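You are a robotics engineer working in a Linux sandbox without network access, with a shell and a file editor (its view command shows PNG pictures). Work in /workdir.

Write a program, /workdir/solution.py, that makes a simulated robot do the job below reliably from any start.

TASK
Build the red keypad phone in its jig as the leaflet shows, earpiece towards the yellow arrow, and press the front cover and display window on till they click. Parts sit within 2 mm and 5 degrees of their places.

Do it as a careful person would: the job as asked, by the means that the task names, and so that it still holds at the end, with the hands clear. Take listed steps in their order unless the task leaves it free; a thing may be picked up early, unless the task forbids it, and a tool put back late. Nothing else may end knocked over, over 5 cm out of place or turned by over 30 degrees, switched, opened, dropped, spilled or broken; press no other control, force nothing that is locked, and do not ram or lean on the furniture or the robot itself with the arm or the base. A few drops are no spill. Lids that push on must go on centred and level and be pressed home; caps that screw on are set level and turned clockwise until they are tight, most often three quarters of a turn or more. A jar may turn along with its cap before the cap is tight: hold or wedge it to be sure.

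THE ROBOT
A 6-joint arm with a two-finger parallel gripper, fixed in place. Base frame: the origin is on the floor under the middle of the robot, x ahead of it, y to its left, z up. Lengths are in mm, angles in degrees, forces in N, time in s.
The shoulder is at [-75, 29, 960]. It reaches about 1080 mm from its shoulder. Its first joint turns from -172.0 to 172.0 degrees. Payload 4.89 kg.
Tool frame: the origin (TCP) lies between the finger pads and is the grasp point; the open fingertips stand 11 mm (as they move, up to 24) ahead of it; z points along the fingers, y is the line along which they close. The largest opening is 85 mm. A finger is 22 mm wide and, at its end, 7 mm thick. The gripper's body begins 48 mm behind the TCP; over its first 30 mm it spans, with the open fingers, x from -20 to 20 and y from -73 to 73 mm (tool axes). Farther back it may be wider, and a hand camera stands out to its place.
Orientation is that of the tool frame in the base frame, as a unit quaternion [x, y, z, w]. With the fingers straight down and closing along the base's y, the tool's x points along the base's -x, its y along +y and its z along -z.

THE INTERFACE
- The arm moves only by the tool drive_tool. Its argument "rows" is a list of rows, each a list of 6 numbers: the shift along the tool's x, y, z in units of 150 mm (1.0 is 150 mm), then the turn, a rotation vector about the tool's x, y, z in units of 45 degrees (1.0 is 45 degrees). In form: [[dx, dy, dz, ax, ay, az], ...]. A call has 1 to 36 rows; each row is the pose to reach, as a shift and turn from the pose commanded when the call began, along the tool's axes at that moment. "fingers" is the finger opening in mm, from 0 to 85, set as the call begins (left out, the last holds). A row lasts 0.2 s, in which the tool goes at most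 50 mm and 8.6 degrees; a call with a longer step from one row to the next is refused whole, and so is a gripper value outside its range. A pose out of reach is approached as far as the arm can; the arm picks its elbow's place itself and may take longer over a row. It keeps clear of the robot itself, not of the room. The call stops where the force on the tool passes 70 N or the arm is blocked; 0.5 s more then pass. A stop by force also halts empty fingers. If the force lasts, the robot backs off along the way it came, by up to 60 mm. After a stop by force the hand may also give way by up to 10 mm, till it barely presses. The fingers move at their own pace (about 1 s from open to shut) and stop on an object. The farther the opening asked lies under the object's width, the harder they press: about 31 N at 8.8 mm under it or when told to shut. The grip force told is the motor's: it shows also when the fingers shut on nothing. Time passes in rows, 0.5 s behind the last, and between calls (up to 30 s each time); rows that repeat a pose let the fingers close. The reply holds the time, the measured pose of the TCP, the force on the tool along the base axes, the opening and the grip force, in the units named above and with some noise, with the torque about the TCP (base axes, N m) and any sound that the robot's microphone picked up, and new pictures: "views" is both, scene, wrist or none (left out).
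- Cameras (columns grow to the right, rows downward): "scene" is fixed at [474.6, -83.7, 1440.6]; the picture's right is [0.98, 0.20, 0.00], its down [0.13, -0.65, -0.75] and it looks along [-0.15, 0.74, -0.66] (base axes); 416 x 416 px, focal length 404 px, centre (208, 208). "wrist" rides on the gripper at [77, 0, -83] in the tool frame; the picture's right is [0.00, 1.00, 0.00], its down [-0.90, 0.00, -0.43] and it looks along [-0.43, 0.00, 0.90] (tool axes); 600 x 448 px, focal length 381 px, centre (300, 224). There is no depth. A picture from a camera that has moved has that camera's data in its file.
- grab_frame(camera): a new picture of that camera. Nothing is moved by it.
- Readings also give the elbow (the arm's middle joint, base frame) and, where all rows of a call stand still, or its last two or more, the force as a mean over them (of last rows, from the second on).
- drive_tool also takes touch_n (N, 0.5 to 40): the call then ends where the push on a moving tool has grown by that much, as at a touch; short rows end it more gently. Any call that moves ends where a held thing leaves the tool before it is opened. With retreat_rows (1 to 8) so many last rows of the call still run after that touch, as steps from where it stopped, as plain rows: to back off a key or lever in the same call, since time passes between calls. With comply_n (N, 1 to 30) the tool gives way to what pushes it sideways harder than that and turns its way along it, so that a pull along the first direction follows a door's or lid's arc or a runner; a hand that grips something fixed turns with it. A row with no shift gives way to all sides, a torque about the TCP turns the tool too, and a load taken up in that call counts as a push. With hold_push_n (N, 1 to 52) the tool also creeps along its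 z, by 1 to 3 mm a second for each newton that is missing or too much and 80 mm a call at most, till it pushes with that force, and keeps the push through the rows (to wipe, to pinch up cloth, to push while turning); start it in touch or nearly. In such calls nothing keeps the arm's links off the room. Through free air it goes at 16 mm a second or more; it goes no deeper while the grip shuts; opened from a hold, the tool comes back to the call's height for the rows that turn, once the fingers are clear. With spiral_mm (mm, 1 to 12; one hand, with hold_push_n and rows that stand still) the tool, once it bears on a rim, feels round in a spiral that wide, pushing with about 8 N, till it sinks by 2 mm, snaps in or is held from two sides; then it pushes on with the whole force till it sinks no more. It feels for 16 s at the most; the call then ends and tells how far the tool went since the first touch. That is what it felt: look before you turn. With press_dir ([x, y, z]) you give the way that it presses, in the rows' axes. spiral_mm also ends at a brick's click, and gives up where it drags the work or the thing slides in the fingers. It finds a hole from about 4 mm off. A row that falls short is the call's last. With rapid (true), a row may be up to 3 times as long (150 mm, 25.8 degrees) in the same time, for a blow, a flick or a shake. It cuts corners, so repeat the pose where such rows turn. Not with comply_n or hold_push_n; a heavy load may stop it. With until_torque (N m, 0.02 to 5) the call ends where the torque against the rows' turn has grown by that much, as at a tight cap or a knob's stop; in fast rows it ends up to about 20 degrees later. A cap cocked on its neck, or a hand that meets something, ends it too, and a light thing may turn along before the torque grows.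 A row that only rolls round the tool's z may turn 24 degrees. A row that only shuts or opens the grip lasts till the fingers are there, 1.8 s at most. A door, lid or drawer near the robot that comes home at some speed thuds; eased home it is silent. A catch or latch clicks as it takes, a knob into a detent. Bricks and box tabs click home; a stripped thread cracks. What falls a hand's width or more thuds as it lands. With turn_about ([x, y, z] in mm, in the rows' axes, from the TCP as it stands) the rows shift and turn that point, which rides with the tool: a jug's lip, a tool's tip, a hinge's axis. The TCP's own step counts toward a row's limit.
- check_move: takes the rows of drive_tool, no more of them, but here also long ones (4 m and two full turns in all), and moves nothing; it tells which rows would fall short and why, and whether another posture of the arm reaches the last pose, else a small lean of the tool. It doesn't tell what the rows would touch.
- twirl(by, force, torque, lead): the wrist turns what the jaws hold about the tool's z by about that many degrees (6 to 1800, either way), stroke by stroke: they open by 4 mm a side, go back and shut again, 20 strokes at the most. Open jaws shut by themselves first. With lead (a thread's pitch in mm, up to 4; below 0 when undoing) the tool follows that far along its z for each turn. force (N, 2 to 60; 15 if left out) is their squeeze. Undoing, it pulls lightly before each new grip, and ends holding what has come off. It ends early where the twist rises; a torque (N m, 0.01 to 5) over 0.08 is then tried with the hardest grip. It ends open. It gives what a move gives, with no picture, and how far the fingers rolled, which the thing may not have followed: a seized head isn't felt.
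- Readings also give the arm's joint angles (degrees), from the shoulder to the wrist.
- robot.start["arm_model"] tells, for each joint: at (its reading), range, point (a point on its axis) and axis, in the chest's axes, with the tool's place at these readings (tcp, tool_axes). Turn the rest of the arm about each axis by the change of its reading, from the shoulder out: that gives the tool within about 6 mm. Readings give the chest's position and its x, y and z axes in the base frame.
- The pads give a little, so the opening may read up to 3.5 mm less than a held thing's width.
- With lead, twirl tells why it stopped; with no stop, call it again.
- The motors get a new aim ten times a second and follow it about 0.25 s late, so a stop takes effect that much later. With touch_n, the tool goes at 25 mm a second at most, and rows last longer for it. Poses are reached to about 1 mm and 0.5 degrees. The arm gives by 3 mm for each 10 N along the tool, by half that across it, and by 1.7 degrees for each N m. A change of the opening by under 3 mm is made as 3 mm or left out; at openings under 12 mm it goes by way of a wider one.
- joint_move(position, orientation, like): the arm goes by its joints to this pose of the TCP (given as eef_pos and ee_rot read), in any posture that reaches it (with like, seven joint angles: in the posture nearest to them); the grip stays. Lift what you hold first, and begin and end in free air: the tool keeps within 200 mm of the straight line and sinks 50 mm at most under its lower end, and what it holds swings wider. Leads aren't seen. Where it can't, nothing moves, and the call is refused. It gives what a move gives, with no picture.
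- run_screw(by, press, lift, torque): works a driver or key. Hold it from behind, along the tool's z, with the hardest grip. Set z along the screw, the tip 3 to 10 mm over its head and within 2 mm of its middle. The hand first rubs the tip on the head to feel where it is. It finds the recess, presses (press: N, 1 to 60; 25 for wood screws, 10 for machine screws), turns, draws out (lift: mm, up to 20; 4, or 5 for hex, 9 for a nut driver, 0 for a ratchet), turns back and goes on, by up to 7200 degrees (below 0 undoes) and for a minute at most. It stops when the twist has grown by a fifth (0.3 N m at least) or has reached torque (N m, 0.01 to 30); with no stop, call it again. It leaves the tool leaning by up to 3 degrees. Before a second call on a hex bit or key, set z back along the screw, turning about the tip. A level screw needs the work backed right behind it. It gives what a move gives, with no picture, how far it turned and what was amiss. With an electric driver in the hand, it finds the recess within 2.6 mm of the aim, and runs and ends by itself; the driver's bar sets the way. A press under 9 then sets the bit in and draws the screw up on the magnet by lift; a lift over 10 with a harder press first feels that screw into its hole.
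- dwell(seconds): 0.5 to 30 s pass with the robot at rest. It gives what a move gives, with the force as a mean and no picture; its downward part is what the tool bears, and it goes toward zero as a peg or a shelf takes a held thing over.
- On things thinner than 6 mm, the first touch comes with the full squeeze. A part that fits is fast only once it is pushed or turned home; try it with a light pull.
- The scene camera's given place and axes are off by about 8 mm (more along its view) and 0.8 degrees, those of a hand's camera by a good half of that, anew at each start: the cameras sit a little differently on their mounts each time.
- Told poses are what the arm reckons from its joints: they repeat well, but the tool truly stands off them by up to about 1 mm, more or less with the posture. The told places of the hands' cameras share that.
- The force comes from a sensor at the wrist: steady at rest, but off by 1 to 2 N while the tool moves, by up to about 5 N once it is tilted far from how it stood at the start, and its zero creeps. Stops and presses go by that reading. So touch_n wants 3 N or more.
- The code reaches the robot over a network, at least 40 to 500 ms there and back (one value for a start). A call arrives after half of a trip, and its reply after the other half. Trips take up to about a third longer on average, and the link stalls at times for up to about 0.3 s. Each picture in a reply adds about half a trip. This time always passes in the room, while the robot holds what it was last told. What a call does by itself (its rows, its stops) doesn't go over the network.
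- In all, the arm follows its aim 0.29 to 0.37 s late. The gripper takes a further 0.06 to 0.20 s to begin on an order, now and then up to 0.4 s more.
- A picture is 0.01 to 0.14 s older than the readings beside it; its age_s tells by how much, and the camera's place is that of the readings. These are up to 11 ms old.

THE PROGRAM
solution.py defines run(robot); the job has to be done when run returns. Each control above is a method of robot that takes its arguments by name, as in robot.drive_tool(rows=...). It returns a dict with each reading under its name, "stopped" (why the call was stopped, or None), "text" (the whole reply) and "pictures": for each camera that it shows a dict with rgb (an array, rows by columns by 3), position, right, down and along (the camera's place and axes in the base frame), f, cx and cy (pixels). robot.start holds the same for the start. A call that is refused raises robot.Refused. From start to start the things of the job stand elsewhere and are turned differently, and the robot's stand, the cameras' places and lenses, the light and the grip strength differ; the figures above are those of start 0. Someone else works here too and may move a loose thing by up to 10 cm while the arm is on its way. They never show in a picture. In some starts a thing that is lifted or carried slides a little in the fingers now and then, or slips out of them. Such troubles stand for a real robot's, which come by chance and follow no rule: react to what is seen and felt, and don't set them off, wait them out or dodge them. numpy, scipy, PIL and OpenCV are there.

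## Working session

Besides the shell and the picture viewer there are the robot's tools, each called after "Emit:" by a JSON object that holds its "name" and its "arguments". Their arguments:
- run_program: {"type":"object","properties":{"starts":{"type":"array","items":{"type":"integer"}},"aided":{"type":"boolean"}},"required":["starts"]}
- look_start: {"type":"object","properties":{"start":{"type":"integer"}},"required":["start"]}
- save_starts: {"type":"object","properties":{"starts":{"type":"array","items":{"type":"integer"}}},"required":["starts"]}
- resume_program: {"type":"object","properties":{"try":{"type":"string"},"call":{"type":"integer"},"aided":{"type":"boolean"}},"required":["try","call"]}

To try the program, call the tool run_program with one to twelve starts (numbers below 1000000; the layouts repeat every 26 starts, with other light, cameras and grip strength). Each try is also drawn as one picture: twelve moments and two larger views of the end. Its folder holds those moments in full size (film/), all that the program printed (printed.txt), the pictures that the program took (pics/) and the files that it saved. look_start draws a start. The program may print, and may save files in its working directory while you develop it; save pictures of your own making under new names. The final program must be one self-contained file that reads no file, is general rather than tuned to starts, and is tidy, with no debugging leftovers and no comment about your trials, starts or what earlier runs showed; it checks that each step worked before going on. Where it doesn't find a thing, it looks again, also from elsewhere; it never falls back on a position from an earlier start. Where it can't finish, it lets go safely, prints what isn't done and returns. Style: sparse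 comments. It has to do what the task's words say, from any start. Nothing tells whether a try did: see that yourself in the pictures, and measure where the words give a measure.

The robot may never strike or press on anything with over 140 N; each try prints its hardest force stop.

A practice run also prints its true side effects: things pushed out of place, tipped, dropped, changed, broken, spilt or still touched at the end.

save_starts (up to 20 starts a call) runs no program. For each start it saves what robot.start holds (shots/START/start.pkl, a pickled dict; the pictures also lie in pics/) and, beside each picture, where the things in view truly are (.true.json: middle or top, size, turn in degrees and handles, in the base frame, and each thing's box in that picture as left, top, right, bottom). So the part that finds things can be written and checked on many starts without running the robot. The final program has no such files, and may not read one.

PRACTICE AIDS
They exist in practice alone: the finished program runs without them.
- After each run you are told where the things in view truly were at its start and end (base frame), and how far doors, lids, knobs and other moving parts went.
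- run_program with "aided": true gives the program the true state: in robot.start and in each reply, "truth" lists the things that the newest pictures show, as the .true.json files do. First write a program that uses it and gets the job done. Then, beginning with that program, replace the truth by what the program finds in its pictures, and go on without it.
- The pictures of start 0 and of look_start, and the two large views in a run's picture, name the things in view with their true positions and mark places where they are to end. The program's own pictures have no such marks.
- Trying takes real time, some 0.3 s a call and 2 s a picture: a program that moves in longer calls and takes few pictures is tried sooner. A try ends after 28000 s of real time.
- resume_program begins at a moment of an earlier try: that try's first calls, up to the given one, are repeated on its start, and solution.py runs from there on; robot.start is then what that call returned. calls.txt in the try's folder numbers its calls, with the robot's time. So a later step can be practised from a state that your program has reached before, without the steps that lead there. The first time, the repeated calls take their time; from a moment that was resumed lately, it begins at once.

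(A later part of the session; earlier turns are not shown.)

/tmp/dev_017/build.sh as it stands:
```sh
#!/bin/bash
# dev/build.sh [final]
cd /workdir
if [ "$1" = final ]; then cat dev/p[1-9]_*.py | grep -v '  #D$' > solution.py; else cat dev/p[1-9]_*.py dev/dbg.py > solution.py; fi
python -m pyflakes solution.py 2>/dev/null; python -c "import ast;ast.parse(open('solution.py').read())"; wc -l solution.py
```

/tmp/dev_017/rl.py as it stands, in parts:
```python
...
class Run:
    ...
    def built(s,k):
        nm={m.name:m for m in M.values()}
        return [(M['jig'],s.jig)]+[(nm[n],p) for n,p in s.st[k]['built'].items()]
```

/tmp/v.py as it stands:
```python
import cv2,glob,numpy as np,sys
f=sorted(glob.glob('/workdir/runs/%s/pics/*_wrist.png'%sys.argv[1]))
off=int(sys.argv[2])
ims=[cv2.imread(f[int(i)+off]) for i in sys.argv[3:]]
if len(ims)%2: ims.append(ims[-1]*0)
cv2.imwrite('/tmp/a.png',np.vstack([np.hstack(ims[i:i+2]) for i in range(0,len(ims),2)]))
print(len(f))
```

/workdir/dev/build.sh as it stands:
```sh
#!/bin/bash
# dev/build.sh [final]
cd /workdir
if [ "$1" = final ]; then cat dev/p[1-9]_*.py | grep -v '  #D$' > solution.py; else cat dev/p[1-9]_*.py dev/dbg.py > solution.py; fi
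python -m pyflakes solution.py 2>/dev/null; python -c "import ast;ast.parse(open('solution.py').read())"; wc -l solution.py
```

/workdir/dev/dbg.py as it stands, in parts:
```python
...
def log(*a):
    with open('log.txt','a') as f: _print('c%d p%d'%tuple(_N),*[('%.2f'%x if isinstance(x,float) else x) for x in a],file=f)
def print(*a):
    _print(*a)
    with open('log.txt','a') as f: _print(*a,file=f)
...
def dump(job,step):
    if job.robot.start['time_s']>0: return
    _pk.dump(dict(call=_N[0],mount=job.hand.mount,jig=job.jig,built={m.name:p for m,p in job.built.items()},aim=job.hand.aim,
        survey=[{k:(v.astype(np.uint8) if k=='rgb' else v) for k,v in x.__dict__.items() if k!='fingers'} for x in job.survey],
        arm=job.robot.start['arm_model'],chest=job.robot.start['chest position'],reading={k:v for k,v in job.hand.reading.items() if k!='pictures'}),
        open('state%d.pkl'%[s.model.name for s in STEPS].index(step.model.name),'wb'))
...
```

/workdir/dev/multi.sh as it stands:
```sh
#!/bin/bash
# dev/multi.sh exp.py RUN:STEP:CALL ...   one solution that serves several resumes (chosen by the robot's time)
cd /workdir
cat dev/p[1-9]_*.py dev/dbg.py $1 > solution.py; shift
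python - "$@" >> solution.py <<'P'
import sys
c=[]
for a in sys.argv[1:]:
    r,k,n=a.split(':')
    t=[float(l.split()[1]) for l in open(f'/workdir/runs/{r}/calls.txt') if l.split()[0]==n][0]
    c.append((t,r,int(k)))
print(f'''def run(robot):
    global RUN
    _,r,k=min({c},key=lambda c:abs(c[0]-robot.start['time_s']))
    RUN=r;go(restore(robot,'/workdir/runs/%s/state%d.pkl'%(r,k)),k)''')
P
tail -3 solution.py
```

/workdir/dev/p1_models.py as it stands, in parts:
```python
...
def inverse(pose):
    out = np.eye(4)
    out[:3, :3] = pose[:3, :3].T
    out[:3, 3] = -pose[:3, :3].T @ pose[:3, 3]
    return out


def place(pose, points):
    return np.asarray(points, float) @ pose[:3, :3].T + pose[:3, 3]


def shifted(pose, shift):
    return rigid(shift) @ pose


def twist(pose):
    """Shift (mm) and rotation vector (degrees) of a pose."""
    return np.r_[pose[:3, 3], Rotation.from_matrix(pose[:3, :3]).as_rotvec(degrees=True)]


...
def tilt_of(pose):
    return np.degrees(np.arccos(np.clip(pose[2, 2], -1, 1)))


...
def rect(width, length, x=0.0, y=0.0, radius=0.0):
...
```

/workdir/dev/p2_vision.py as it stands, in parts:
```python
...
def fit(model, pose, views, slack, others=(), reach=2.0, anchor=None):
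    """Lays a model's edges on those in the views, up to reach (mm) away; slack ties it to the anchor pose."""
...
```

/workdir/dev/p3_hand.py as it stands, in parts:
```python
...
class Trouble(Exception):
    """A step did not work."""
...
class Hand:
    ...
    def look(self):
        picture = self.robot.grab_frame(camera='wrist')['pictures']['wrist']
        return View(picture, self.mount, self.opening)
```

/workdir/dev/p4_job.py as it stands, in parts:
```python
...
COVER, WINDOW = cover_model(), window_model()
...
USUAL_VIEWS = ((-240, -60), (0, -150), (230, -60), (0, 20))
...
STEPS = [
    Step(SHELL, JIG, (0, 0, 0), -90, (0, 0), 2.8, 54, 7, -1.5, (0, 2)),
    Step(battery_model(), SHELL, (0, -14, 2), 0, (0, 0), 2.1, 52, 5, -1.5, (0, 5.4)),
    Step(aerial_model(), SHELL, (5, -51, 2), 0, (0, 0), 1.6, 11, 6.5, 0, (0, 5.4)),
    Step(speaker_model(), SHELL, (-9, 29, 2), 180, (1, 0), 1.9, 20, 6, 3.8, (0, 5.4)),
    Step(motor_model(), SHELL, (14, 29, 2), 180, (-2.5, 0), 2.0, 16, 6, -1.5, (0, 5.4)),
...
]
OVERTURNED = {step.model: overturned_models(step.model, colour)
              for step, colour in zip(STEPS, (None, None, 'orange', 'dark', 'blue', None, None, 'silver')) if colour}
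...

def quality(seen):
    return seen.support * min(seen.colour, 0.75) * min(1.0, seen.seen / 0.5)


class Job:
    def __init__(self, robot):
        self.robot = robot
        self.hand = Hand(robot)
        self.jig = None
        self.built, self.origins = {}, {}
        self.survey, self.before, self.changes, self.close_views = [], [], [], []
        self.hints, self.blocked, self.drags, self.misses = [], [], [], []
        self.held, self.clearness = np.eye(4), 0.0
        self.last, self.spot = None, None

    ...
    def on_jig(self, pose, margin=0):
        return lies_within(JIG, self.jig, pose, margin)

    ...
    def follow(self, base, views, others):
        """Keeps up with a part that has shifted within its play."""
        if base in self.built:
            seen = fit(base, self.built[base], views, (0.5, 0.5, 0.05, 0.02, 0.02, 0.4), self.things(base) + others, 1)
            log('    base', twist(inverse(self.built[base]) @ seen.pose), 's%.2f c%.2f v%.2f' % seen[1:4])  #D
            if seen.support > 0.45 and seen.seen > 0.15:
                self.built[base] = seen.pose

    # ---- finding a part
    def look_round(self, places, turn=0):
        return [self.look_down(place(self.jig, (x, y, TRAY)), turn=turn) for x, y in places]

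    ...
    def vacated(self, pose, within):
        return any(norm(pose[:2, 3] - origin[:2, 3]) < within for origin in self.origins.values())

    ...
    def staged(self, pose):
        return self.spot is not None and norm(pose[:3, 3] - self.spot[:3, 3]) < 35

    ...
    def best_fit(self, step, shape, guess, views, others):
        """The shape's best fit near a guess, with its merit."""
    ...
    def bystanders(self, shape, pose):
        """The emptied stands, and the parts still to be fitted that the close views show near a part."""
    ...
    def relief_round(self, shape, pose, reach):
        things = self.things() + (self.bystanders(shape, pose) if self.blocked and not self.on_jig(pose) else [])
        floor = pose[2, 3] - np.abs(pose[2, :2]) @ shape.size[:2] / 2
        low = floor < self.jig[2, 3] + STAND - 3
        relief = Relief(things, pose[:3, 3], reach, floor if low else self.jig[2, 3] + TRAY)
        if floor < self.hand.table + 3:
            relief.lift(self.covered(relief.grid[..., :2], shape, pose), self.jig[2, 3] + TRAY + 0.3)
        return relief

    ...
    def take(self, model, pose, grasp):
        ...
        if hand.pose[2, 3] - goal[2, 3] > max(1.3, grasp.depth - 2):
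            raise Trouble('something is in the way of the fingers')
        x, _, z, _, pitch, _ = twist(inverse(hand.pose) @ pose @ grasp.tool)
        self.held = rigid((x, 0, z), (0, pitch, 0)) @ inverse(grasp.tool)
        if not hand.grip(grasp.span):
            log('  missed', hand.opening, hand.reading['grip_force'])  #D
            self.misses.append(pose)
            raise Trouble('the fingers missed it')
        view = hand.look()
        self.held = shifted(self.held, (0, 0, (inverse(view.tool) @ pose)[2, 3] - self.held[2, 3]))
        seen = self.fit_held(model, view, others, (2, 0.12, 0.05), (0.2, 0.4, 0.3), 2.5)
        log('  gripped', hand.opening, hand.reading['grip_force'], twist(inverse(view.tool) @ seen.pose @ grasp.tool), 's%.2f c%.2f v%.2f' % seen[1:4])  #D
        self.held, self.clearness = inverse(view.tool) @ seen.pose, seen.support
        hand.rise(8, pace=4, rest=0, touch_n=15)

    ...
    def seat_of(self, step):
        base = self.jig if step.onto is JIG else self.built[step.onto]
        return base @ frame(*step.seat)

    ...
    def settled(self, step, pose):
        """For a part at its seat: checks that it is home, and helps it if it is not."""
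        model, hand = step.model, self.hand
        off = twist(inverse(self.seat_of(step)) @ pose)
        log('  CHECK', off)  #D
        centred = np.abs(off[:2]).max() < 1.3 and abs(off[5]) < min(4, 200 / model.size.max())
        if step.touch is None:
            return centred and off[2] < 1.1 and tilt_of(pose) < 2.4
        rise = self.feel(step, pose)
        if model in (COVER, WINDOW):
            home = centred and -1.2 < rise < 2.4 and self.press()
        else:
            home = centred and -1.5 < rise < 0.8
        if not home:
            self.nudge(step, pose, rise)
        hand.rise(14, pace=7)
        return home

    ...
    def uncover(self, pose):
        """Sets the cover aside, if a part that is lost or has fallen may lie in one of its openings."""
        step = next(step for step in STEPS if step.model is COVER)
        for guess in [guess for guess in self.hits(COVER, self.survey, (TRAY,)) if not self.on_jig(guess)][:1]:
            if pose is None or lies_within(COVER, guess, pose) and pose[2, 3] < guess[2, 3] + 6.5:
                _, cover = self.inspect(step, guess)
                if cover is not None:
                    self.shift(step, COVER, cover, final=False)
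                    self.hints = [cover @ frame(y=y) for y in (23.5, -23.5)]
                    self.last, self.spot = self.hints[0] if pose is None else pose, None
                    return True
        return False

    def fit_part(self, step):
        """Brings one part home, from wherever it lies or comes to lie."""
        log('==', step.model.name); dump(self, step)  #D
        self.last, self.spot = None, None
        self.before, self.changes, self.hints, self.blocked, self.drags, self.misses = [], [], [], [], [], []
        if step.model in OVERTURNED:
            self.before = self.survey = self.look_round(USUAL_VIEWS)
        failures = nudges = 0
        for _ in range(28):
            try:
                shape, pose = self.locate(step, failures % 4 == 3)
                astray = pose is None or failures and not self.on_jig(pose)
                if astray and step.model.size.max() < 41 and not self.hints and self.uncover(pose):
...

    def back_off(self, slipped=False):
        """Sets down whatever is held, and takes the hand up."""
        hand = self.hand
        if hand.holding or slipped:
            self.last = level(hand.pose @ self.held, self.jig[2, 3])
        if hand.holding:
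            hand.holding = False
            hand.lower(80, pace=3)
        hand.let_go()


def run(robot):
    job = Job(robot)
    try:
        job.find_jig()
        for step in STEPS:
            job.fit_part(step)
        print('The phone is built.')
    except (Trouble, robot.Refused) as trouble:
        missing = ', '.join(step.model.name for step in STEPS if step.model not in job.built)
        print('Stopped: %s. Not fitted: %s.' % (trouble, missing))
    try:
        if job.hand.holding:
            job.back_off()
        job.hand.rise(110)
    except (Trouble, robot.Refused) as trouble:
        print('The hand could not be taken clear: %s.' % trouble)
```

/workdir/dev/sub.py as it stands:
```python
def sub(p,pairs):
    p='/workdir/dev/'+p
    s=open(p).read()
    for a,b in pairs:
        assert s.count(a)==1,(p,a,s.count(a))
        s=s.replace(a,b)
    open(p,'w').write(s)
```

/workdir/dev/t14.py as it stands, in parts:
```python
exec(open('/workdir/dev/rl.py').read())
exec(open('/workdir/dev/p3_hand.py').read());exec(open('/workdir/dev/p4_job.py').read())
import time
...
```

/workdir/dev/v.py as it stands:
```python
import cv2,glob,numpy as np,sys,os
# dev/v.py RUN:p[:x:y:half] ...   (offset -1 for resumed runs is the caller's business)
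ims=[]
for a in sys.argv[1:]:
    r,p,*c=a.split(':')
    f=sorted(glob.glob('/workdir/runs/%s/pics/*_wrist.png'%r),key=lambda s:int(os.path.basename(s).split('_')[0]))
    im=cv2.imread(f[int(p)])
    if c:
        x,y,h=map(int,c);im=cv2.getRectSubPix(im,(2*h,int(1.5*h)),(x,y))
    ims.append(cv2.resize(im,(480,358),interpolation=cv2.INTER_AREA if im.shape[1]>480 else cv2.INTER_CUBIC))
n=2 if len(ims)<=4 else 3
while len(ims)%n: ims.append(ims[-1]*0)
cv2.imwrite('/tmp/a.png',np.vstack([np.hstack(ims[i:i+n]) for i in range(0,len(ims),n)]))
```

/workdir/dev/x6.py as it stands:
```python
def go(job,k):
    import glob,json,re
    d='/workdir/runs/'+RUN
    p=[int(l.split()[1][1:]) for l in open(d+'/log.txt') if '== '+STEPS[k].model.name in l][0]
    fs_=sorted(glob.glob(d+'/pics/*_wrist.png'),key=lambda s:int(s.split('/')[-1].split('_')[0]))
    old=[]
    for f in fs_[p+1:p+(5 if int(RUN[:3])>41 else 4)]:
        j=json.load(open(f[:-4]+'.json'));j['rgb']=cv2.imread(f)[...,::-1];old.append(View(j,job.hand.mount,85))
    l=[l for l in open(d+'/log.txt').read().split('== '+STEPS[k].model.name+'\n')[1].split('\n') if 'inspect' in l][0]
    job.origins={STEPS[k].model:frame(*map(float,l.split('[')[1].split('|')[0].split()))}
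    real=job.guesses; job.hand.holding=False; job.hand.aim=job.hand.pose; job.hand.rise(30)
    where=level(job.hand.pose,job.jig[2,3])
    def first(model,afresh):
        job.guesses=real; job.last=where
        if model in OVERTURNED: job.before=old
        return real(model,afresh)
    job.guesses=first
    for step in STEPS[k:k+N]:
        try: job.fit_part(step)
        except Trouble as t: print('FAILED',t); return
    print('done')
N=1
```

```bash
cd /workdir; mkdir -p dev/bak7; cp dev/p[1-4]_*.py dev/bak7/; cat > /tmp/e.py <<'E'
exec(open('dev/sub.py').read())
sub('p4_job.py',[
("""OVERTURNED = {""","""STEP_OF = {step.model: step for step in STEPS}
OVERTURNED = {"""),
("""def quality(seen):""","""def corner_gap(model, pose, other):
    \"\"\"The greatest distance, along any of its axes, between the corners of a part in two poses.\"\"\"
    corners = np.c_[rect(*model.size[:2]), np.zeros(4)]
    return np.abs(place(inverse(other) @ pose, corners) - corners).max()


def quality(seen):"""),
("""            if seen.support > 0.45 and seen.seen > 0.15:
                self.built[base] = seen.pose
""","""            if seen.support > 0.45 and seen.seen > 0.15 and corner_gap(base, seen.pose, self.seat_of(STEP_OF[base])) < 2:
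                self.built[base] = seen.pose

    def dislodged(self, base, shape, pose):
        \"\"\"Whether the close views of a part show that the one beneath has left its own seat.\"\"\"
        if base not in self.built or not self.on_jig(pose, 15):
            return False
        others, seat = self.things(base) + [(shape, pose)], self.built[base]
        seated = fit(base, seat, self.close_views, (0.5, 0.5, 0.05, 0.02, 0.02, 0.4), others, 1)
        if seated.support > 0.5 or seated.seen < 0.3:
            return False
        merit, where = self.best_fit(STEP_OF[base], base, seat, self.close_views, others)
        log('  DISLODGED?', quality(seated), merit, twist(inverse(seat) @ where))  #D
        return merit > max(0.25, 1.3 * quality(seated)) and corner_gap(base, where, seat) > 2
"""),
("""        things = self.things() + (self.bystanders(shape, pose) if self.blocked and not self.on_jig(pose) else [])
""","""        astray = self.blocked or not (self.vacated(pose, 5) or self.staged(pose))
        things = self.things() + (self.bystanders(shape, pose) if astray and not self.on_jig(pose) else [])
"""),
("""        view = hand.look()
        self.held = shifted(""","""        if hand.opening > grasp.span + 0.9:
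            hand.holding = False
            raise Trouble('the fingers caught something else with it')
        view = hand.look()
        self.held = shifted("""),
("""            return centred and off[2] < 1.1 and tilt_of(pose) < 2.4
""","""            return centred and off[2] < 1.1 and tilt_of(pose) < 105 / model.size.max()
"""),
("""        step = next(step for step in STEPS if step.model is COVER)
""","""        step = STEP_OF[COVER]
"""),
("""        \"\"\"Brings one part home, from wherever it lies or comes to lie.\"\"\"
        log('==', step.model.name); dump(self, step)  #D
        self.last, self.spot = None, None
""","""        \"\"\"Brings one part home, from wherever it lies or comes to lie, unless its base has to be seen to first.\"\"\"
        log('==', step.model.name); dump(self, step)  #D
        self.last, self.spot = self.left.pop(step.model, None), None
        if any(STEP_OF[model].onto is step.model for model in self.built):
            step = step._replace(touch=None)
"""),
("""                off = twist(inverse(self.seat_of(step)) @ pose)
                if shape is step.model and norm""","""                if self.dislodged(step.onto, shape, pose):
                    print('%s: it has left its seat' % step.onto.name)
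                    self.left = {step.model: pose, step.onto: self.built.pop(step.onto)}
                    return
                off = twist(inverse(self.seat_of(step)) @ pose)
                if shape is step.model and norm"""),
("""        self.built, self.origins = {}, {}
""","""        self.built, self.origins, self.left = {}, {}, {}
"""),
("""    def back_off(self""","""    def build(self):
        for _ in range(len(STEPS) + 6):
            self.fit_part(next(step for step in STEPS if step.model not in self.built))
            if len(self.built) == len(STEPS):
                return
        raise Trouble('parts keep leaving their seats')

    def back_off(self"""),
("""        for step in STEPS:
            job.fit_part(step)
""","""        job.build()
"""),
])
E
python3 /tmp/e.py; dev/build.sh; grep -n "self.last is None\|self.last is not None\|self.before" dev/p4_job.py | cut -c1-170
```

```text
1711 solution.py
85:        self.survey, self.before, self.changes, self.close_views = [], [], [], []
239:                 if score > 0.2 and self.on_table(pose) and (self.last is not None or not self.on_jig(pose))]
247:                        for old, view in zip(self.before, self.survey)]
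256:        return sorted(found, key=lambda pose: self.last is None or norm((pose - self.last)[:2, 3]) > 18)
262:        known = [] if self.last is None else [self.last]
303:        usual = self.last is None or any(norm(pose[:3, 3] - where[:3, 3]) < 5
341:        return yaw_of((self.hits(KEYS, self.survey, (STAND,)) + [self.jig])[0] if self.last is None else self.last)
377:                if self.last is None:
755:        self.before, self.changes, self.hints, self.blocked, self.drags, self.misses = [], [], [], [], [], []
757:            self.before = self.survey = self.look_round(USUAL_VIEWS)
```

```bash
cd /workdir; cat > /tmp/e.py <<'E'
exec(open('dev/sub.py').read())
sub('p4_job.py',[
("""                    self.left = {step.model: pose, step.onto: self.built.pop(step.onto)}
""","""                    self.left.update({step.model: pose, step.onto: self.built.pop(step.onto)})
"""),
("""        self.before, self.changes, self.hints, self.blocked, self.drags, self.misses = [], [], [], [], [], []
        if step.model in OVERTURNED:
            self.before = self.survey = self.look_round(USUAL_VIEWS)
""","""        self.changes, self.hints, self.blocked, self.drags, self.misses = [], [], [], [], []
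        if self.last is None:
            self.before = self.look_round(USUAL_VIEWS) if step.model in OVERTURNED else []
            self.survey = self.before or self.survey
"""),
("""            if seen.support > 0.45 and seen.seen > 0.15 and corner_gap(base, seen.pose, self.seat_of(STEP_OF[base])) < 2:
""","""            seated = corner_gap(base, seen.pose, self.seat_of(STEP_OF[base])) < 2
            if seated and seen.support > 0.45 and seen.seen > 0.15:
"""),
])
s=open('dev/x6.py').read()
s=s.replace("""    for step in STEPS[k:k+N]:
        try: job.fit_part(step)
        except Trouble as t: print('FAILED',t); return
""","""    for _ in range(5):
        if STEPS[k+N-1].model in job.built and len(job.built)==k+N: break
        try: job.fit_part(next(s for s in STEPS if s.model not in job.built))
        except Trouble as t: print('FAILED',t); return
""")
open('dev/x6.py','w').write(s)
E
python3 /tmp/e.py; dev/multi.sh dev/x6.py 053_start66:2:221 053_start66:2:183
```

```text
    global RUN
    _,r,k=min([(401.8, '053_start66', 2), (358.5, '053_start66', 2)],key=lambda c:abs(c[0]-robot.start['time_s']))
    RUN=r;go(restore(robot,'/workdir/runs/%s/state%d.pkl'%(r,k)),k)
```

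Emit:
{"name": "resume_program", "arguments": {"try": "053_start66", "call": 221}}

```text
start 66: the program ran to its end; ended at 1169 s after 303 calls; force stops 0; side effects: none; picture: runs/054_start66/film.png
truly, at the start (base frame, mm): red back shell middle [111.0, 741.0, 746.0], turned -137.0 degrees; small white battery middle [301.0, 954.0, 755.0], turned -43.0 degrees; round loudspeaker middle [661.0, 510.0, 755.0], turned -27.0 degrees; orange aerial block middle [250.0, 899.0, 755.0], turned -43.0 degrees; blue shaker motor middle [638.0, 466.0, 755.0], turned -27.0 degrees; long green circuit board middle [327.0, 874.0, 754.0], turned -43.0 degrees; small display middle [582.0, 506.0, 754.0], turned -27.0 degrees; rubber key mat middle [620.0, 580.0, 756.0], turned -27.0 degrees; red front cover middle [530.0, 578.0, 749.0], turned -27.0 degrees; display window middle [693.0, 561.0, 754.0], turned -27.0 degrees; right phone parts board middle [596.0, 549.0, 746.0], turned -27.0 degrees
truly, at the end (base frame, mm): red back shell middle [466.0, 735.0, 758.0], turned -45.0 degrees; small white battery middle [456.0, 726.0, 757.0], turned -45.0 degrees; orange aerial block middle [431.0, 694.0, 758.0], turned -45.0 degrees; long green circuit board middle [407.0, 785.0, 748.0], turned -46.0 degrees; small display middle [582.0, 506.0, 754.0], turned -27.0 degrees; red front cover middle [530.0, 578.0, 749.0], turned -27.0 degrees; left phone parts board middle [332.0, 870.0, 746.0], turned -43.0 degrees; right phone parts board middle [596.0, 549.0, 746.0], turned -27.0 degrees; keypad phone leaflet middle [638.0, 875.0, 873.0], turned -48.0 degrees; blue pump cap middle [212.0, 987.0, 753.0], turned -45.0 degrees; green swab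 tube middle [151.0, 960.0, 777.0], turned -45.0 degrees; white spray pump middle [173.0, 1027.0, 758.0], turned -45.0 degrees; short dust brush middle [107.0, 996.0, 782.0], turned -45.0 degrees
back shell: it has left its seat
aerial block: the fingers missed it
FAILED the aerial block could not be fitted
```

```bash
cd /workdir; cut -c1-200 runs/054_start66/log.txt
```

```text
c0 p0   resync [-1.49 44.43 -7.76 -0.64  6.97  2.93]
c1 p0 == aerial block
c13 p6     base [-0.32 -0.22  0.08  0.   -0.   -0.92] s0.29 c0.62 v0.89
c13 p6   inspect [ 427.64  691.11  761.03 | -24.08  0.15  132.74] q0.35 [  3.56 -59.59   8.45] None [0.35]
c13 p6   DISLODGED? 0.17 0.36 [ -0.55 -12.6    2.56  -2.52  -0.05  -0.88]
back shell: it has left its seat
c13 p6 == back shell
c17 p8   inspect [ 457.73  727.17  755.20 | -2.65 -0.20  -46.18] q0.32 [ -0.91 -12.85   2.53] None [0.32]
c17 p8   grasp [  0.    0.  -22.8] yaw -90.00 54 0 True 11 5.00 5.25
c19 p9   before [ 0.07 -0.05  0.03  0.04  0.07  0.01] s0.62 c0.46 v0.91
c22 p9   at False high -0.71
c24 p10   gripped 54.00 17.50 [-0.35  0.03 -0.71 -0.19 -0.38 -0.02] s0.57 c0.44 v0.84
c27 p11   held [-0.   -0.04  0.09 -0.02  0.11 -0.  ] s0.56 c0.36 v0.91 off [-0.15  0.25 14.12 -0.02  0.32 -0.06]
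c29 p12   held [-0.   -0.05  0.1  -0.01  0.09 -0.  ] s0.57 c0.38 v0.91 off [-0.13  0.26  6.93  0.05 -0.21 -0.03]
c30 p12   down [-0.6, -0.2, 1.5]
c31 p13   held [-0.   -0.05  0.09  0.01  0.13 -0.  ] s0.58 c0.46 v0.89 off [-0.08 -0.33 -0.12 -0.05 -0.24 -0.05]
c37 p15   inspect [ 467.29  735.41  752.47 |  0.00 -0.19  -45.43] q0.35 [-0.04 -0.26 -0.23] None [0.35]
c37 p15   CHECK [-0.04 -0.26 -0.23 -0.1  -0.33 -0.11]
c37 p15 == aerial block
c41 p17     base [-0.05 -0.11 -0.09  0.    0.    0.04] s0.56 c0.56 v0.87
c41 p17   inspect [ 436.73  698.34  756.10 | -20.51 -0.10  134.64] q0.51 [  4.82 -48.05   3.5 ] None [0.51]
c41 p17   CHECK [-0.03  3.32  1.5  20.5   0.1   0.02]
c43 p17   FEEL 2.32
c45 p17   nudged 0.69 [-0.9, -2.0, 1.4]
c50 p19     base [ 0.49  1.06 -0.04  0.   -0.    0.09] s0.61 c0.57 v0.91
c50 p19   inspect [ 437.83  698.74  756.17 | 21.72 -0.56  -45.33] q0.50 [  5.31 -46.99   3.57] None [0.5]
c50 p19   CHECK [-0.1   3.31  1.6  21.72 -0.55  0.08]
c52 p19   FEEL 2.35
c54 p19   nudged 0.90 [-0.7, -1.7, 1.0]
c59 p21     base [-0.01 -0.04 -0.03  0.   -0.   -0.  ] s0.61 c0.55 v0.89
c59 p21   inspect [ 437.17  697.68  755.92 | 16.80 -0.51  -45.54] q0.51 [  5.6  -48.21   3.33] None [0.51]
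c59 p21   CHECK [ 0.2   2.13  1.39 16.79 -0.55 -0.16]
c61 p21   FEEL 2.29
c63 p21   nudged 1.00 [-0.7, -1.8, 1.0]
c68 p23     base [-0.27  0.09 -0.01  0.01 -0.    0.01] s0.60 c0.53 v0.91
c68 p23   inspect [ 437.75  698.64  756.10 | 20.09 -0.24  -45.54] q0.51 [  5.33 -47.12   3.5 ] None [0.51]
c68 p23   grasp [  0.02 -12.05 -27.98] yaw -90.00 26.00 0 False 11 1.20 -4.52
c68 p23   drag [-15.   0.  -0.] [ 441.33  692.37  785.35 |  0.00 -0.00  -45.32]
c71 p23   dragged [-10.93   9.53   0.55] [0.2, -1.0, 0.1]
c71 p23   resync [0.   1.15 0.83 0.11 0.33 0.16]
c76 p25     base [-0.45 -0.09 -0.    0.   -0.   -0.04] s0.60 c0.52 v0.91
c76 p25   inspect [ 436.82  698.92  756.17 | -19.95  0.56  134.96] q0.49 [  4.47 -47.58   3.57] None [0.49]
c76 p25   CHECK [-0.18  2.77  1.65 19.94 -0.49  0.39]
c78 p25   FEEL 2.40
c80 p25   nudged 0.41 [-1.9, -3.1, 3.5]
c85 p27     base [ 0.32 -0.02 -0.    0.01 -0.    0.  ] s0.61 c0.55 v0.92
c85 p27   inspect [ 437.65  698.84  756.20 | 21.05 -0.66  -45.32] q0.50 [  5.12 -47.05   3.61] None [0.5]
c85 p27   CHECK [ 0.14  3.33  1.7  21.03 -0.64  0.14]
c87 p27   FEEL 2.51
c89 p27   nudged 1.00 [-1.6, -3.2, 2.4]
c94 p29     base [ 0.13  0.   -0.01  0.   -0.    0.03] s0.63 c0.57 v0.90
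c94 p29   inspect [ 437.53  698.35  756.07 | 19.33 -0.39  -45.40] q0.53 [  5.38 -47.48   3.47] None [0.53]
c94 p29   CHECK [ 0.26  2.9   1.57 19.3  -0.39 -0.03]
c96 p29   FEEL 2.52
c98 p29   nudged 0.61 [-1.5, -2.4, 2.6]
c103 p31     base [ 0.2   0.03  0.    0.   -0.    0.  ] s0.62 c0.55 v0.89
c103 p31   inspect [ 437.50  697.85  756.01 | 18.14 -0.40  -45.36] q0.52 [  5.72 -47.85   3.41] None [0.52]
c103 p31   grasp [  0.05  -2.45 -33.48] yaw 0.00 11 0 True 11 0.00 -11.50
c103 p31   drag [15.  0. -0.] [ 436.28  696.69  785.32 |  0.00 -0.00  -45.32]
c106 p31   dragged [ 9.02 -9.89  0.48] [-3.9, 0.5, 3.3]
c106 p31   resync [-1.54  0.46  0.15  0.04 -0.14  0.01]
c107 p31   resync [ 1.56 -0.72  2.2   0.04  0.11  0.15]
c112 p33     base [ 0.21  0.06 -0.02  0.   -0.   -0.03] s0.66 c0.52 v0.88
c112 p33   inspect [ 437.40  697.38  755.83 | -13.34  0.15  134.59] q0.51 [  5.98 -48.25   3.24] None [0.51]
c112 p33   CHECK [ 0.46  2.04  1.36 13.31 -0.14 -0.06]
c114 p33   FEEL 2.65
c116 p33   nudged 0.80 [-0.9, -2.7, 1.4]
c121 p35     base [-0.25  0.02  0.    0.   -0.    0.01] s0.62 c0.52 v0.91
c121 p35   inspect [ 437.60  698.50  756.02 | 18.15 -0.11  -45.61] q0.51 [  5.33 -47.32   3.42] None [0.51]
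c121 p35   CHECK [ 0.06  2.94  1.54 18.12 -0.13 -0.27]
c123 p35   FEEL 2.55
c125 p35   nudged 0.90 [0.3, -0.1, 0.4]
c130 p37     base [ 0.2  -0.08  0.    0.   -0.    0.01] s0.63 c0.56 v0.89
c130 p37   inspect [ 437.42  697.84  755.96 | 18.20 -0.46  -45.61] q0.51 [  5.66 -47.92   3.37] None [0.51]
c130 p37   CHECK [ 0.19  2.42  1.49 18.17 -0.49 -0.22]
c132 p37   FEEL 2.55
c134 p37   nudged 0.80 [-0.8, -2.0, 1.7]
c139 p39     base [-0.32  0.02  0.02  0.01 -0.    0.01] s0.63 c0.54 v0.91
c139 p39   inspect [ 437.44  698.30  755.97 | 17.90 -0.33  -45.55] q0.53 [  5.35 -47.57   3.38] None [0.53]
c139 p39   grasp [  0.05  -2.41 -33.44] yaw 0.00 11 0 True 11 0.00 -11.50
c139 p39   drag [ -0. -15.   0.] [ 436.24  697.16  785.29 |  0.00 -0.00  -45.32]
c142 p39   dragged [-9.94 -9.76 -0.89] [1.6, 1.5, 4.1]
c142 p39   resync [-0.07 -1.    1.88  0.32  0.02 -0.03]
c143 p39   resync [ 0.    0.86  2.6  -0.26 -0.02  0.  ]
c148 p41     base [-0.03 -0.97 -0.01  0.   -0.    0.02] s0.61 c0.57 v0.88
c148 p41   inspect [ 436.67  697.68  755.90 | -17.61 -0.34  134.52] q0.50 [  5.25 -48.56   3.3 ] None [0.5]
c148 p41   CHECK [ 0.11  2.73  1.42 17.57  0.33 -0.24]
c150 p41   FEEL 2.45
c152 p41   nudged 0.69 [-0.1, -1.5, 1.0]
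c157 p43     base [ 0.24  0.96  0.    0.   -0.   -0.01] s0.62 c0.56 v0.92
c157 p43   inspect [ 438.20  699.33  756.31 | 23.01 -0.44  -45.56] q0.52 [  5.16 -46.31   3.71] None [0.52]
c157 p43   CHECK [-0.21  4.03  1.83 22.97 -0.47 -0.17]
c159 p43   FEEL 2.64
c161 p43   nudged 0.80 [0.1, -2.0, 1.1]
c166 p45     base [-0.35 -0.05  0.    0.   -0.   -0.01] s0.62 c0.54 v0.90
c166 p45   inspect [ 437.17  698.37  756.09 | 19.31 -0.42  -45.43] q0.51 [  5.11 -47.72   3.49] None [0.51]
c166 p45   CHECK [ 0.1   2.67  1.61 19.26 -0.41 -0.05]
c168 p45   FEEL 2.44
c170 p45   nudged 0.59 [-1.0, -2.5, 2.7]
c175 p47     base [-0.04 -0.01 -0.01  0.   -0.   -0.02] s0.63 c0.57 v0.93
c175 p47   inspect [ 437.69  698.52  756.15 | 20.49 -0.40  -45.55] q0.52 [  5.37 -47.24   3.55] None [0.52]
c175 p47   grasp [  0.03 -12.03 -27.86] yaw -90.00 26.00 0 False 11 1.40 -3.22
c177 p48   spot [   0. -140.  -12.    0.    0.    0.] 0.01
c179 p49   before [ 0.3  -0.   -0.   -0.09  0.01 -0.16] s0.60 c0.66 v1.00
c181 p49   at False high 0.04
c182 p49   missed 23.20 0.10
aerial block: the fingers missed it
c182 p49   TROUBLE [ 438.70  699.80  787.70 | -0.52 20.20 -135.48]
c188 p51     base [ 0.07  0.02 -0.01 -0.   -0.    0.06] s0.63 c0.54 v0.90
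c188 p51   inspect [ 437.51  698.21  756.03 | 18.96 -0.42  -45.21] q0.51 [  5.47 -47.59   3.44] None [0.51]
c188 p51   CHECK [ 0.39  2.78  1.57 18.91 -0.38  0.12]
c190 p51   FEEL 2.56
c192 p51   nudged 0.89 [-1.2, -2.9, 2.7]
c197 p53     base [-0.03  0.05 -0.01  0.   -0.   -0.13] s0.62 c0.53 v0.91
c197 p53   inspect [ 436.99  698.13  755.95 | 18.54 -0.35  -45.56] q0.51 [  5.16 -48.02   3.35] None [0.51]
c197 p53   CHECK [ 0.22  2.32  1.5  18.49 -0.35 -0.11]
c199 p53   FEEL 2.57
c201 p53   nudged 0.70 [-1.9, -3.4, 3.8]
c206 p55     base [ 0.38 -0.06  0.02  0.   -0.    0.09] s0.64 c0.58 v0.91
c206 p55   inspect [ 437.36  697.71  755.92 | 15.12 -0.31  -45.42] q0.50 [  5.71 -48.05   3.32] None [0.5]
c206 p55   CHECK [ 0.33  2.34  1.45 15.07 -0.29 -0.07]
c208 p55   FEEL 2.66
c210 p55   nudged 0.69 [-0.2, -1.6, 1.1]
c215 p57     base [ 0.    0.06  0.01  0.   -0.    0.01] s0.62 c0.54 v0.91
c215 p57   inspect [ 437.64  698.33  756.04 | 20.49 -0.15  -45.50] q0.51 [  5.47 -47.42   3.44] None [0.51]
c215 p57   grasp [  0.02  -2.95 -33.88] yaw 0.00 11 0 True 11 0.00 -11.50
c215 p57   drag [15.  0. -0.] [ 436.28  697.02  785.28 |  0.00 -0.00  -45.32]
c218 p57   dragged [  9.52 -10.12   0.82] [-2.6, -0.9, 4.0]
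c218 p57   resync [-1.12  0.38  0.26  0.04 -0.14  0.24]
c219 p57   resync [ 0.71 -0.01  2.3   0.04  0.11 -0.  ]
c224 p59     base [ 0.14 -0.03 -0.01  0.   -0.    0.  ] s0.67 c0.51 v0.87
c224 p59   inspect [ 437.77  697.75  755.93 | -17.12  0.18  134.69] q0.53 [  5.97 -47.73   3.34] None [0.53]
c224 p59   CHECK [ 0.43  2.63  1.47 17.07 -0.15  0.  ]
c226 p59   FEEL 2.46
c228 p59   nudged 0.90 [-0.1, -1.6, 0.9]
c233 p61     base [-0.37 -0.01  0.01  0.   -0.   -0.02] s0.64 c0.52 v0.91
c233 p61   inspect [ 437.46  698.64  756.05 | 20.60 -0.19  -45.43] q0.50 [  5.12 -47.32   3.45] None [0.5]
c233 p61   CHECK [-0.03  3.04  1.58 20.54 -0.18 -0.08]
c235 p61   FEEL 2.45
c237 p61   nudged 0.80 [-2.0, -3.1, 3.5]
c242 p63     base [ 0.15  0.    0.    0.    0.   -0.  ] s0.62 c0.53 v0.89
c242 p63   inspect [ 437.21  698.06  755.93 | 17.85 -0.46  -45.62] q0.50 [  5.36 -47.91   3.33] None [0.5]
c242 p63   CHECK [ 0.06  2.46  1.45 17.8  -0.47 -0.23]
c244 p63   FEEL 2.55
c246 p63   nudged 0.10 [0.0, -0.6, 1.0]
c251 p65     base [-0.   -0.98 -0.01  0.   -0.   -0.04] s0.61 c0.54 v0.87
c251 p65   inspect [ 432.08  693.44  756.15 | 13.60 -0.17  134.62] q0.28 [  5.04 -54.8    3.56] None [0.28]
c251 p65   grasp [ -0.02   1.55 -32.42] yaw 0.00 11 0 True 11 0.00 -11.50
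c251 p65   drag [ -0. -15.   0.] [ 433.00  694.32  785.58 |  0.00 -0.00  -45.32]
c254 p65   dragged [-10.7  -10.32  -1.58] [-0.6, -0.3, 0.1]
c254 p65   resync [-0.19 -0.18  2.28 -0.03 -0.08 -0.11]
c259 p67     base [-0.42  0.05 -0.01  0.   -0.    0.02] s0.62 c0.55 v0.86
c259 p67   inspect [ 430.54  688.06  764.60 | -4.36  8.51  130.15] q0.16 [  7.76 -59.67  12.04] None [0.16]
c267 p71   traces [(10.5, [-61.0, 1.0, -0.0]), (9.4, [-64.0, -2.0, -0.0]), (8.2, [-181.0, -27.0, -0.0]), (8.2, [-71.0, -43.0, -0.0]), (8.2, [-71.0, -34.0, -0.0]), (8.1, [-71.0, -19.0, -0.0])]
c271 p73     base [ 0.05  0.02 -0.01 -0.   -0.   -0.01] s0.63 c0.60 v0.91
c271 p73   inspect [ 431.49  693.39  756.37 | 18.73 -0.16  134.68] q0.42 [  4.67 -55.26   3.79] None [0.42]
c271 p73   CHECK [ -0.24  -3.99   1.94 -18.78   0.19   0.06]
c273 p73   FEEL 2.78
c275 p73   nudged 0.40 [-1.5, -1.9, 2.0]
c280 p75     base [ 0.27 -0.01  0.02 -0.   -0.   -0.06] s0.64 c0.56 v0.88
c280 p75   inspect [ 432.86  694.09  756.09 | -15.64  0.13  -45.36] q0.42 [  5.13 -53.79   3.5 ] None [0.42]
c280 p75   CHECK [  0.01  -2.5    1.63 -15.7    0.16   0.08]
c282 p75   FEEL 2.35
c284 p75   nudged 0.79 [-1.1, -0.4, 1.3]
c289 p77     base [ 0.32 -0.02  0.    0.   -0.    0.11] s0.63 c0.54 v0.89
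c289 p77   inspect [ 432.45  692.54  756.37 | -18.22  0.04  -45.37] q0.44 [  5.94 -55.17   3.79] None [0.44]
c289 p77   CHECK [  0.39  -3.88   1.9  -18.28   0.09  -0.06]
c291 p77   FEEL 2.65
c293 p77   nudged 0.31 [0.1, -0.7, 1.3]
c298 p79     base [-0.19 -0.03  0.   -0.    0.   -0.03] s0.64 c0.53 v0.88
c298 p79   inspect [ 431.98  692.78  756.36 | -18.40  0.02  -45.35] q0.41 [  5.44 -55.34   3.78] None [0.41]
c298 p79   grasp [ -0.     1.58 -29.64] yaw 0.00 11.00 0 False 3 0.20 -10.90
c298 p79   drag [-15.   0.  -0.] [ 438.12  689.00  785.67 |  0.00 -0.00  -45.32]
c301 p79   dragged [-9.92 10.7   0.43] [1.5, -1.8, 2.7]
c301 p79   resync [ 0.43 -0.56  0.44  0.22  0.22 -0.03]
c302 p79   resync [-0.43  0.15  2.   -0.04 -0.11  0.  ]
FAILED the aerial block could not be fitted
```

```bash
cd /workdir; python3 dev/v.py 054_start66:15 054_start66:16 054_start66:17 054_start66:18; python3 - <<'E'
import glob,re
for f in sorted(glob.glob('/workdir/runs/*/log.txt')):
    run=f.split('/')[-2]
    if int(run[:3])<22 or run[:3] in('054',) or run=='053_start66': continue
    L=open(f).read().split('\n');part=''
    for i,l in enumerate(L):
        if '==' in l: part=l.split('==')[1].strip()
        if 'nudged' in l:
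            nxt=[x for x in L[i+1:i+8] if 'CHECK' in x or 'FEEL' in x][:2]
            print(run,part,'|',L[i-2].split('CHECK')[-1],L[i-1].split()[-1],'|',l.split('nudged')[1],'->',*[x.split(None,2)[2] for x in nxt])
E
```

```text
024_start3 display window |  [ 3.89  1.45  2.21  0.13 -0.35 -7.66] 2.02 |  0.90 [0.6, 0.0, 2.8] -> CHECK [-0.27 -0.11  1.8   0.49 -0.46 -0.71] FEEL 1.86
024_start9 battery |  [-0.41 -1.54  1.35 -3.21  0.26 -0.  ] 1.32 |  -0.29 [0.5, 0.5, -0.2] -> CHECK [ 0.42 -0.33 -0.18 -0.33  0.06 -0.04] FEEL -0.30
033_start34 aerial block |  [ 1.45  0.2   1.57  0.59 -6.06  0.57] 2.40 |  0.01 [0.1, 0.1, 0.0] -> CHECK [-0.4  -0.4   0.19 -0.57 -0.16  0.09] FEEL 0.01
033_start37 aerial block |  [-1.43  0.28  1.51 -0.13  6.05 -0.21] 2.13 |  0.20 [-0.1, -0.2, -0.2] -> CHECK [0.14 0.6  0.   0.86 0.25 0.19] FEEL -0.46
033_start40 display |  [ 2.07 -2.56  2.44 -3.02 -3.63 -6.38] 1.83 |  -0.00 [0.4, -0.6, 1.1] -> CHECK [ 0.08  0.44 -0.    0.45  0.16  0.19] FEEL -0.65
039_start28 shaker motor |  [ 2.97 -1.88  2.94  0.31  1.32 -0.41] 2.54 |  0.10 [-0.2, -0.1, 0.2] -> CHECK [-0.21 -0.06 -0.11 -0.04 -1.68 -0.06] FEEL -0.35
039_start30 aerial block |  [-0.2   1.98  3.04  0.81 -0.67  2.01] 2.73 |  0.89 [0.1, -0.1, 2.8] -> CHECK [ 0.82 -0.02  1.39  2.53 -7.4   0.1 ] FEEL 2.43
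039_start30 aerial block |  [ 0.82 -0.02  1.39  2.53 -7.4   0.1 ] 2.43 |  1.51 [0.4, -0.5, 3.3] -> CHECK [ 3.85  0.26  1.82  2.05 -6.79 -0.46] FEEL 2.85
039_start30 aerial block |  [ 3.85  0.26  1.82  2.05 -6.79 -0.46] 2.85 |  -0.61 [0.4, -0.8, -0.3] ->
039_start33 earpiece |  [-1.74 -3.39  2.38  0.78 -1.1   1.77] 2.29 |  -0.61 [-0.6, -0.4, -0.4] -> CHECK [ 0.1  -0.2  -0.02 -0.22  0.5  -0.48] FEEL -0.63
039_start35 aerial block |  [-4.36 -0.1   1.83  2.52  6.96  1.53] 2.53 |  1.19 [-2.1, -4.1, 15.0] -> CHECK [-2.8   0.14  1.75  1.7   6.1   1.1 ] FEEL 2.33
039_start35 aerial block |  [-2.8   0.14  1.75  1.7   6.1   1.1 ] 2.33 |  1.30 [-1.1, -4.1, 12.6] -> CHECK [-3.02  0.35  1.76  0.96  6.24  0.21] FEEL 2.32
039_start35 aerial block |  [-3.02  0.35  1.76  0.96  6.24  0.21] 2.32 |  1.19 [-1.9, -5.5, 19.7] -> CHECK [-3.28  0.37  1.8   1.42  6.36  0.3 ]
039_start35 aerial block |  [-3.28  0.37  1.8   1.42  6.36  0.3 ] 2.51 |  1.10 [0.6, -0.1, 1.9] -> CHECK [-3.08  0.4   1.73  1.61  6.08 -0.98] FEEL 2.30
039_start35 aerial block |  [-3.08  0.4   1.73  1.61  6.08 -0.98] 2.30 |  1.29 [0.4, 0.0, 1.6] -> CHECK [-2.99  0.4   1.76  1.25  6.05 -0.74] FEEL 2.60
039_start35 aerial block |  [-2.99  0.4   1.76  1.25  6.05 -0.74] 2.60 |  0.89 [-2.8, -8.1, 24.0] ->
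041_start43 front cover |  [ 2.14 -3.53  2.55  1.39 -0.37 -4.21] 2.68 |  -0.10 [-1.0, 0.7, 1.0] -> CHECK [ 0.65  0.85  1.1   0.05  0.09 -1.21] FEEL 1.08
042_start46 shaker motor |  [ -0.34  -4.05   1.52 -12.02  -0.26  -0.04] 2.35 |  -0.21 [-0.2, -0.1, 0.3] -> CHECK [ 0.02 -0.09 -0.3  -0.97 -2.13 -0.06] FEEL -0.44
042_start46 front cover |  [-1.2   2.8   1.78 -1.01 -2.01  3.39] 1.86 |  0.61 [0.2, 0.3, 4.0] -> CHECK [ 0.51 -0.67  1.21 -0.    0.09 -0.3 ] FEEL 1.16
042_start50 aerial block |  [ 1.94  0.41  1.69  1.26 -5.84  0.43] 2.53 |  -0.59 [0.4, -0.3, -0.7] -> CHECK [-0.14  0.6   0.27  3.41 -0.34 -0.49] FEEL -0.17
042_start50 shaker motor |  [  0.08  -3.27   1.67 -10.03   0.03  -0.07] 2.17 |  -0.20 [0.1, -0.2, 0.0] -> CHECK [-0.14 -0.1  -0.08 -0.18  0.18  0.31] FEEL -0.41
042_start51 display |  [ 0.   -3.15  1.35 -3.81  0.19 -0.86] 1.65 |  -0.59 [-0.2, 0.8, 0.5] -> CHECK [ 0.   -0.35  0.04 -0.11  0.05  0.03] FEEL -0.61
049_start46 shaker motor |  [ -0.22  -2.18   1.22 -10.65  -0.39  -0.23] 1.96 |  -0.69 [-0.4, -0.2, 0.1] -> CHECK [-0.48  0.39 -0.22 -0.31  0.78  0.38] FEEL -0.51
```

View /tmp/a.png

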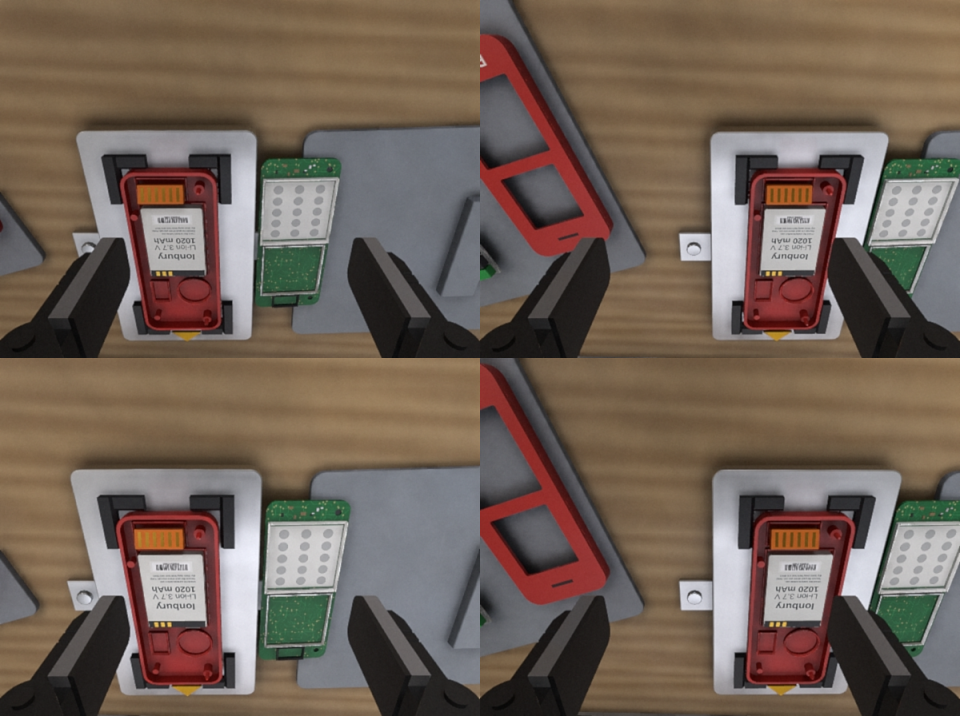

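```bash
cd /workdir; python3 dev/v.py 054_start66:17:200:240:60 054_start66:18:385:240:60 054_start66:64:200:240:60 054_start66:65:385:240:60 054_start66:74:200:240:60 054_start66:75:385:240:60  054_start66:8:200:230:80 054_start66:15:385:240:60 053_start68:62:385:240:60;  grep -n "== loud" -B6 runs/053_start68/log.txt | cut -c1-160
```

```text
110-c231 p81     base [ 0.08  0.12  0.    0.   -0.    0.06] s0.63 c0.57 v0.48
111-c231 p81   held [ 0.04  0.02  0.01 -0.02  0.17  0.02] s0.58 c0.12 v0.76 off [-0.21  0.07  4.68  0.01  0.27  0.03]
112-c237 p83     base [-0.23 -0.85 -0.04 -0.   -0.    0.14] s0.64 c0.52 v0.90
113-c237 p83   inspect [ 468.80  660.25  753.81 | -1.37 -0.11  -45.31] q0.44 [  4.56 -51.79   1.92] None [0.44]
114-c237 p83   CHECK [-0.21 -0.46  0.02 -1.36 -0.12 -0.01]
115-c239 p83   FEEL -0.57
116:c240 p83 == loudspeaker
```

View /tmp/a.png

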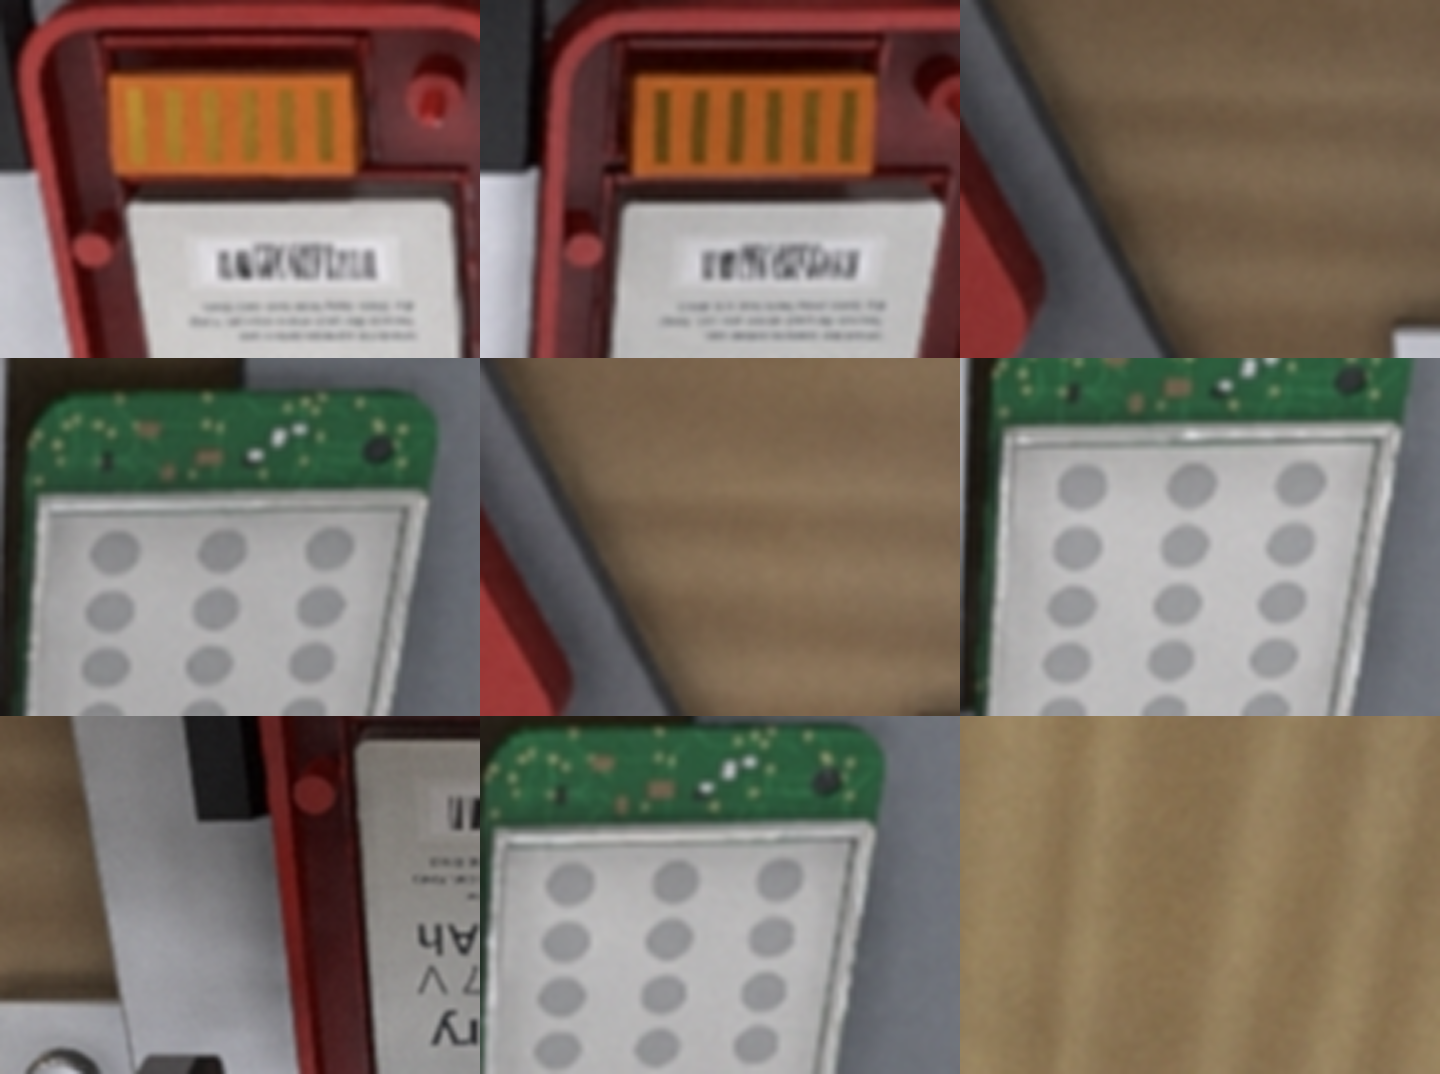

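```bash
cd /workdir; python3 dev/v.py 054_start66:61:200:240:60 054_start66:62:385:240:60 054_start66:63:200:240:60 054_start66:64:385:240:60 054_start66:65:200:240:60 054_start66:66:385:240:60 054_start66:73:200:240:60 054_start66:74:385:240:60 053_start68:83:385:240:60
```

```text
(no output)
```

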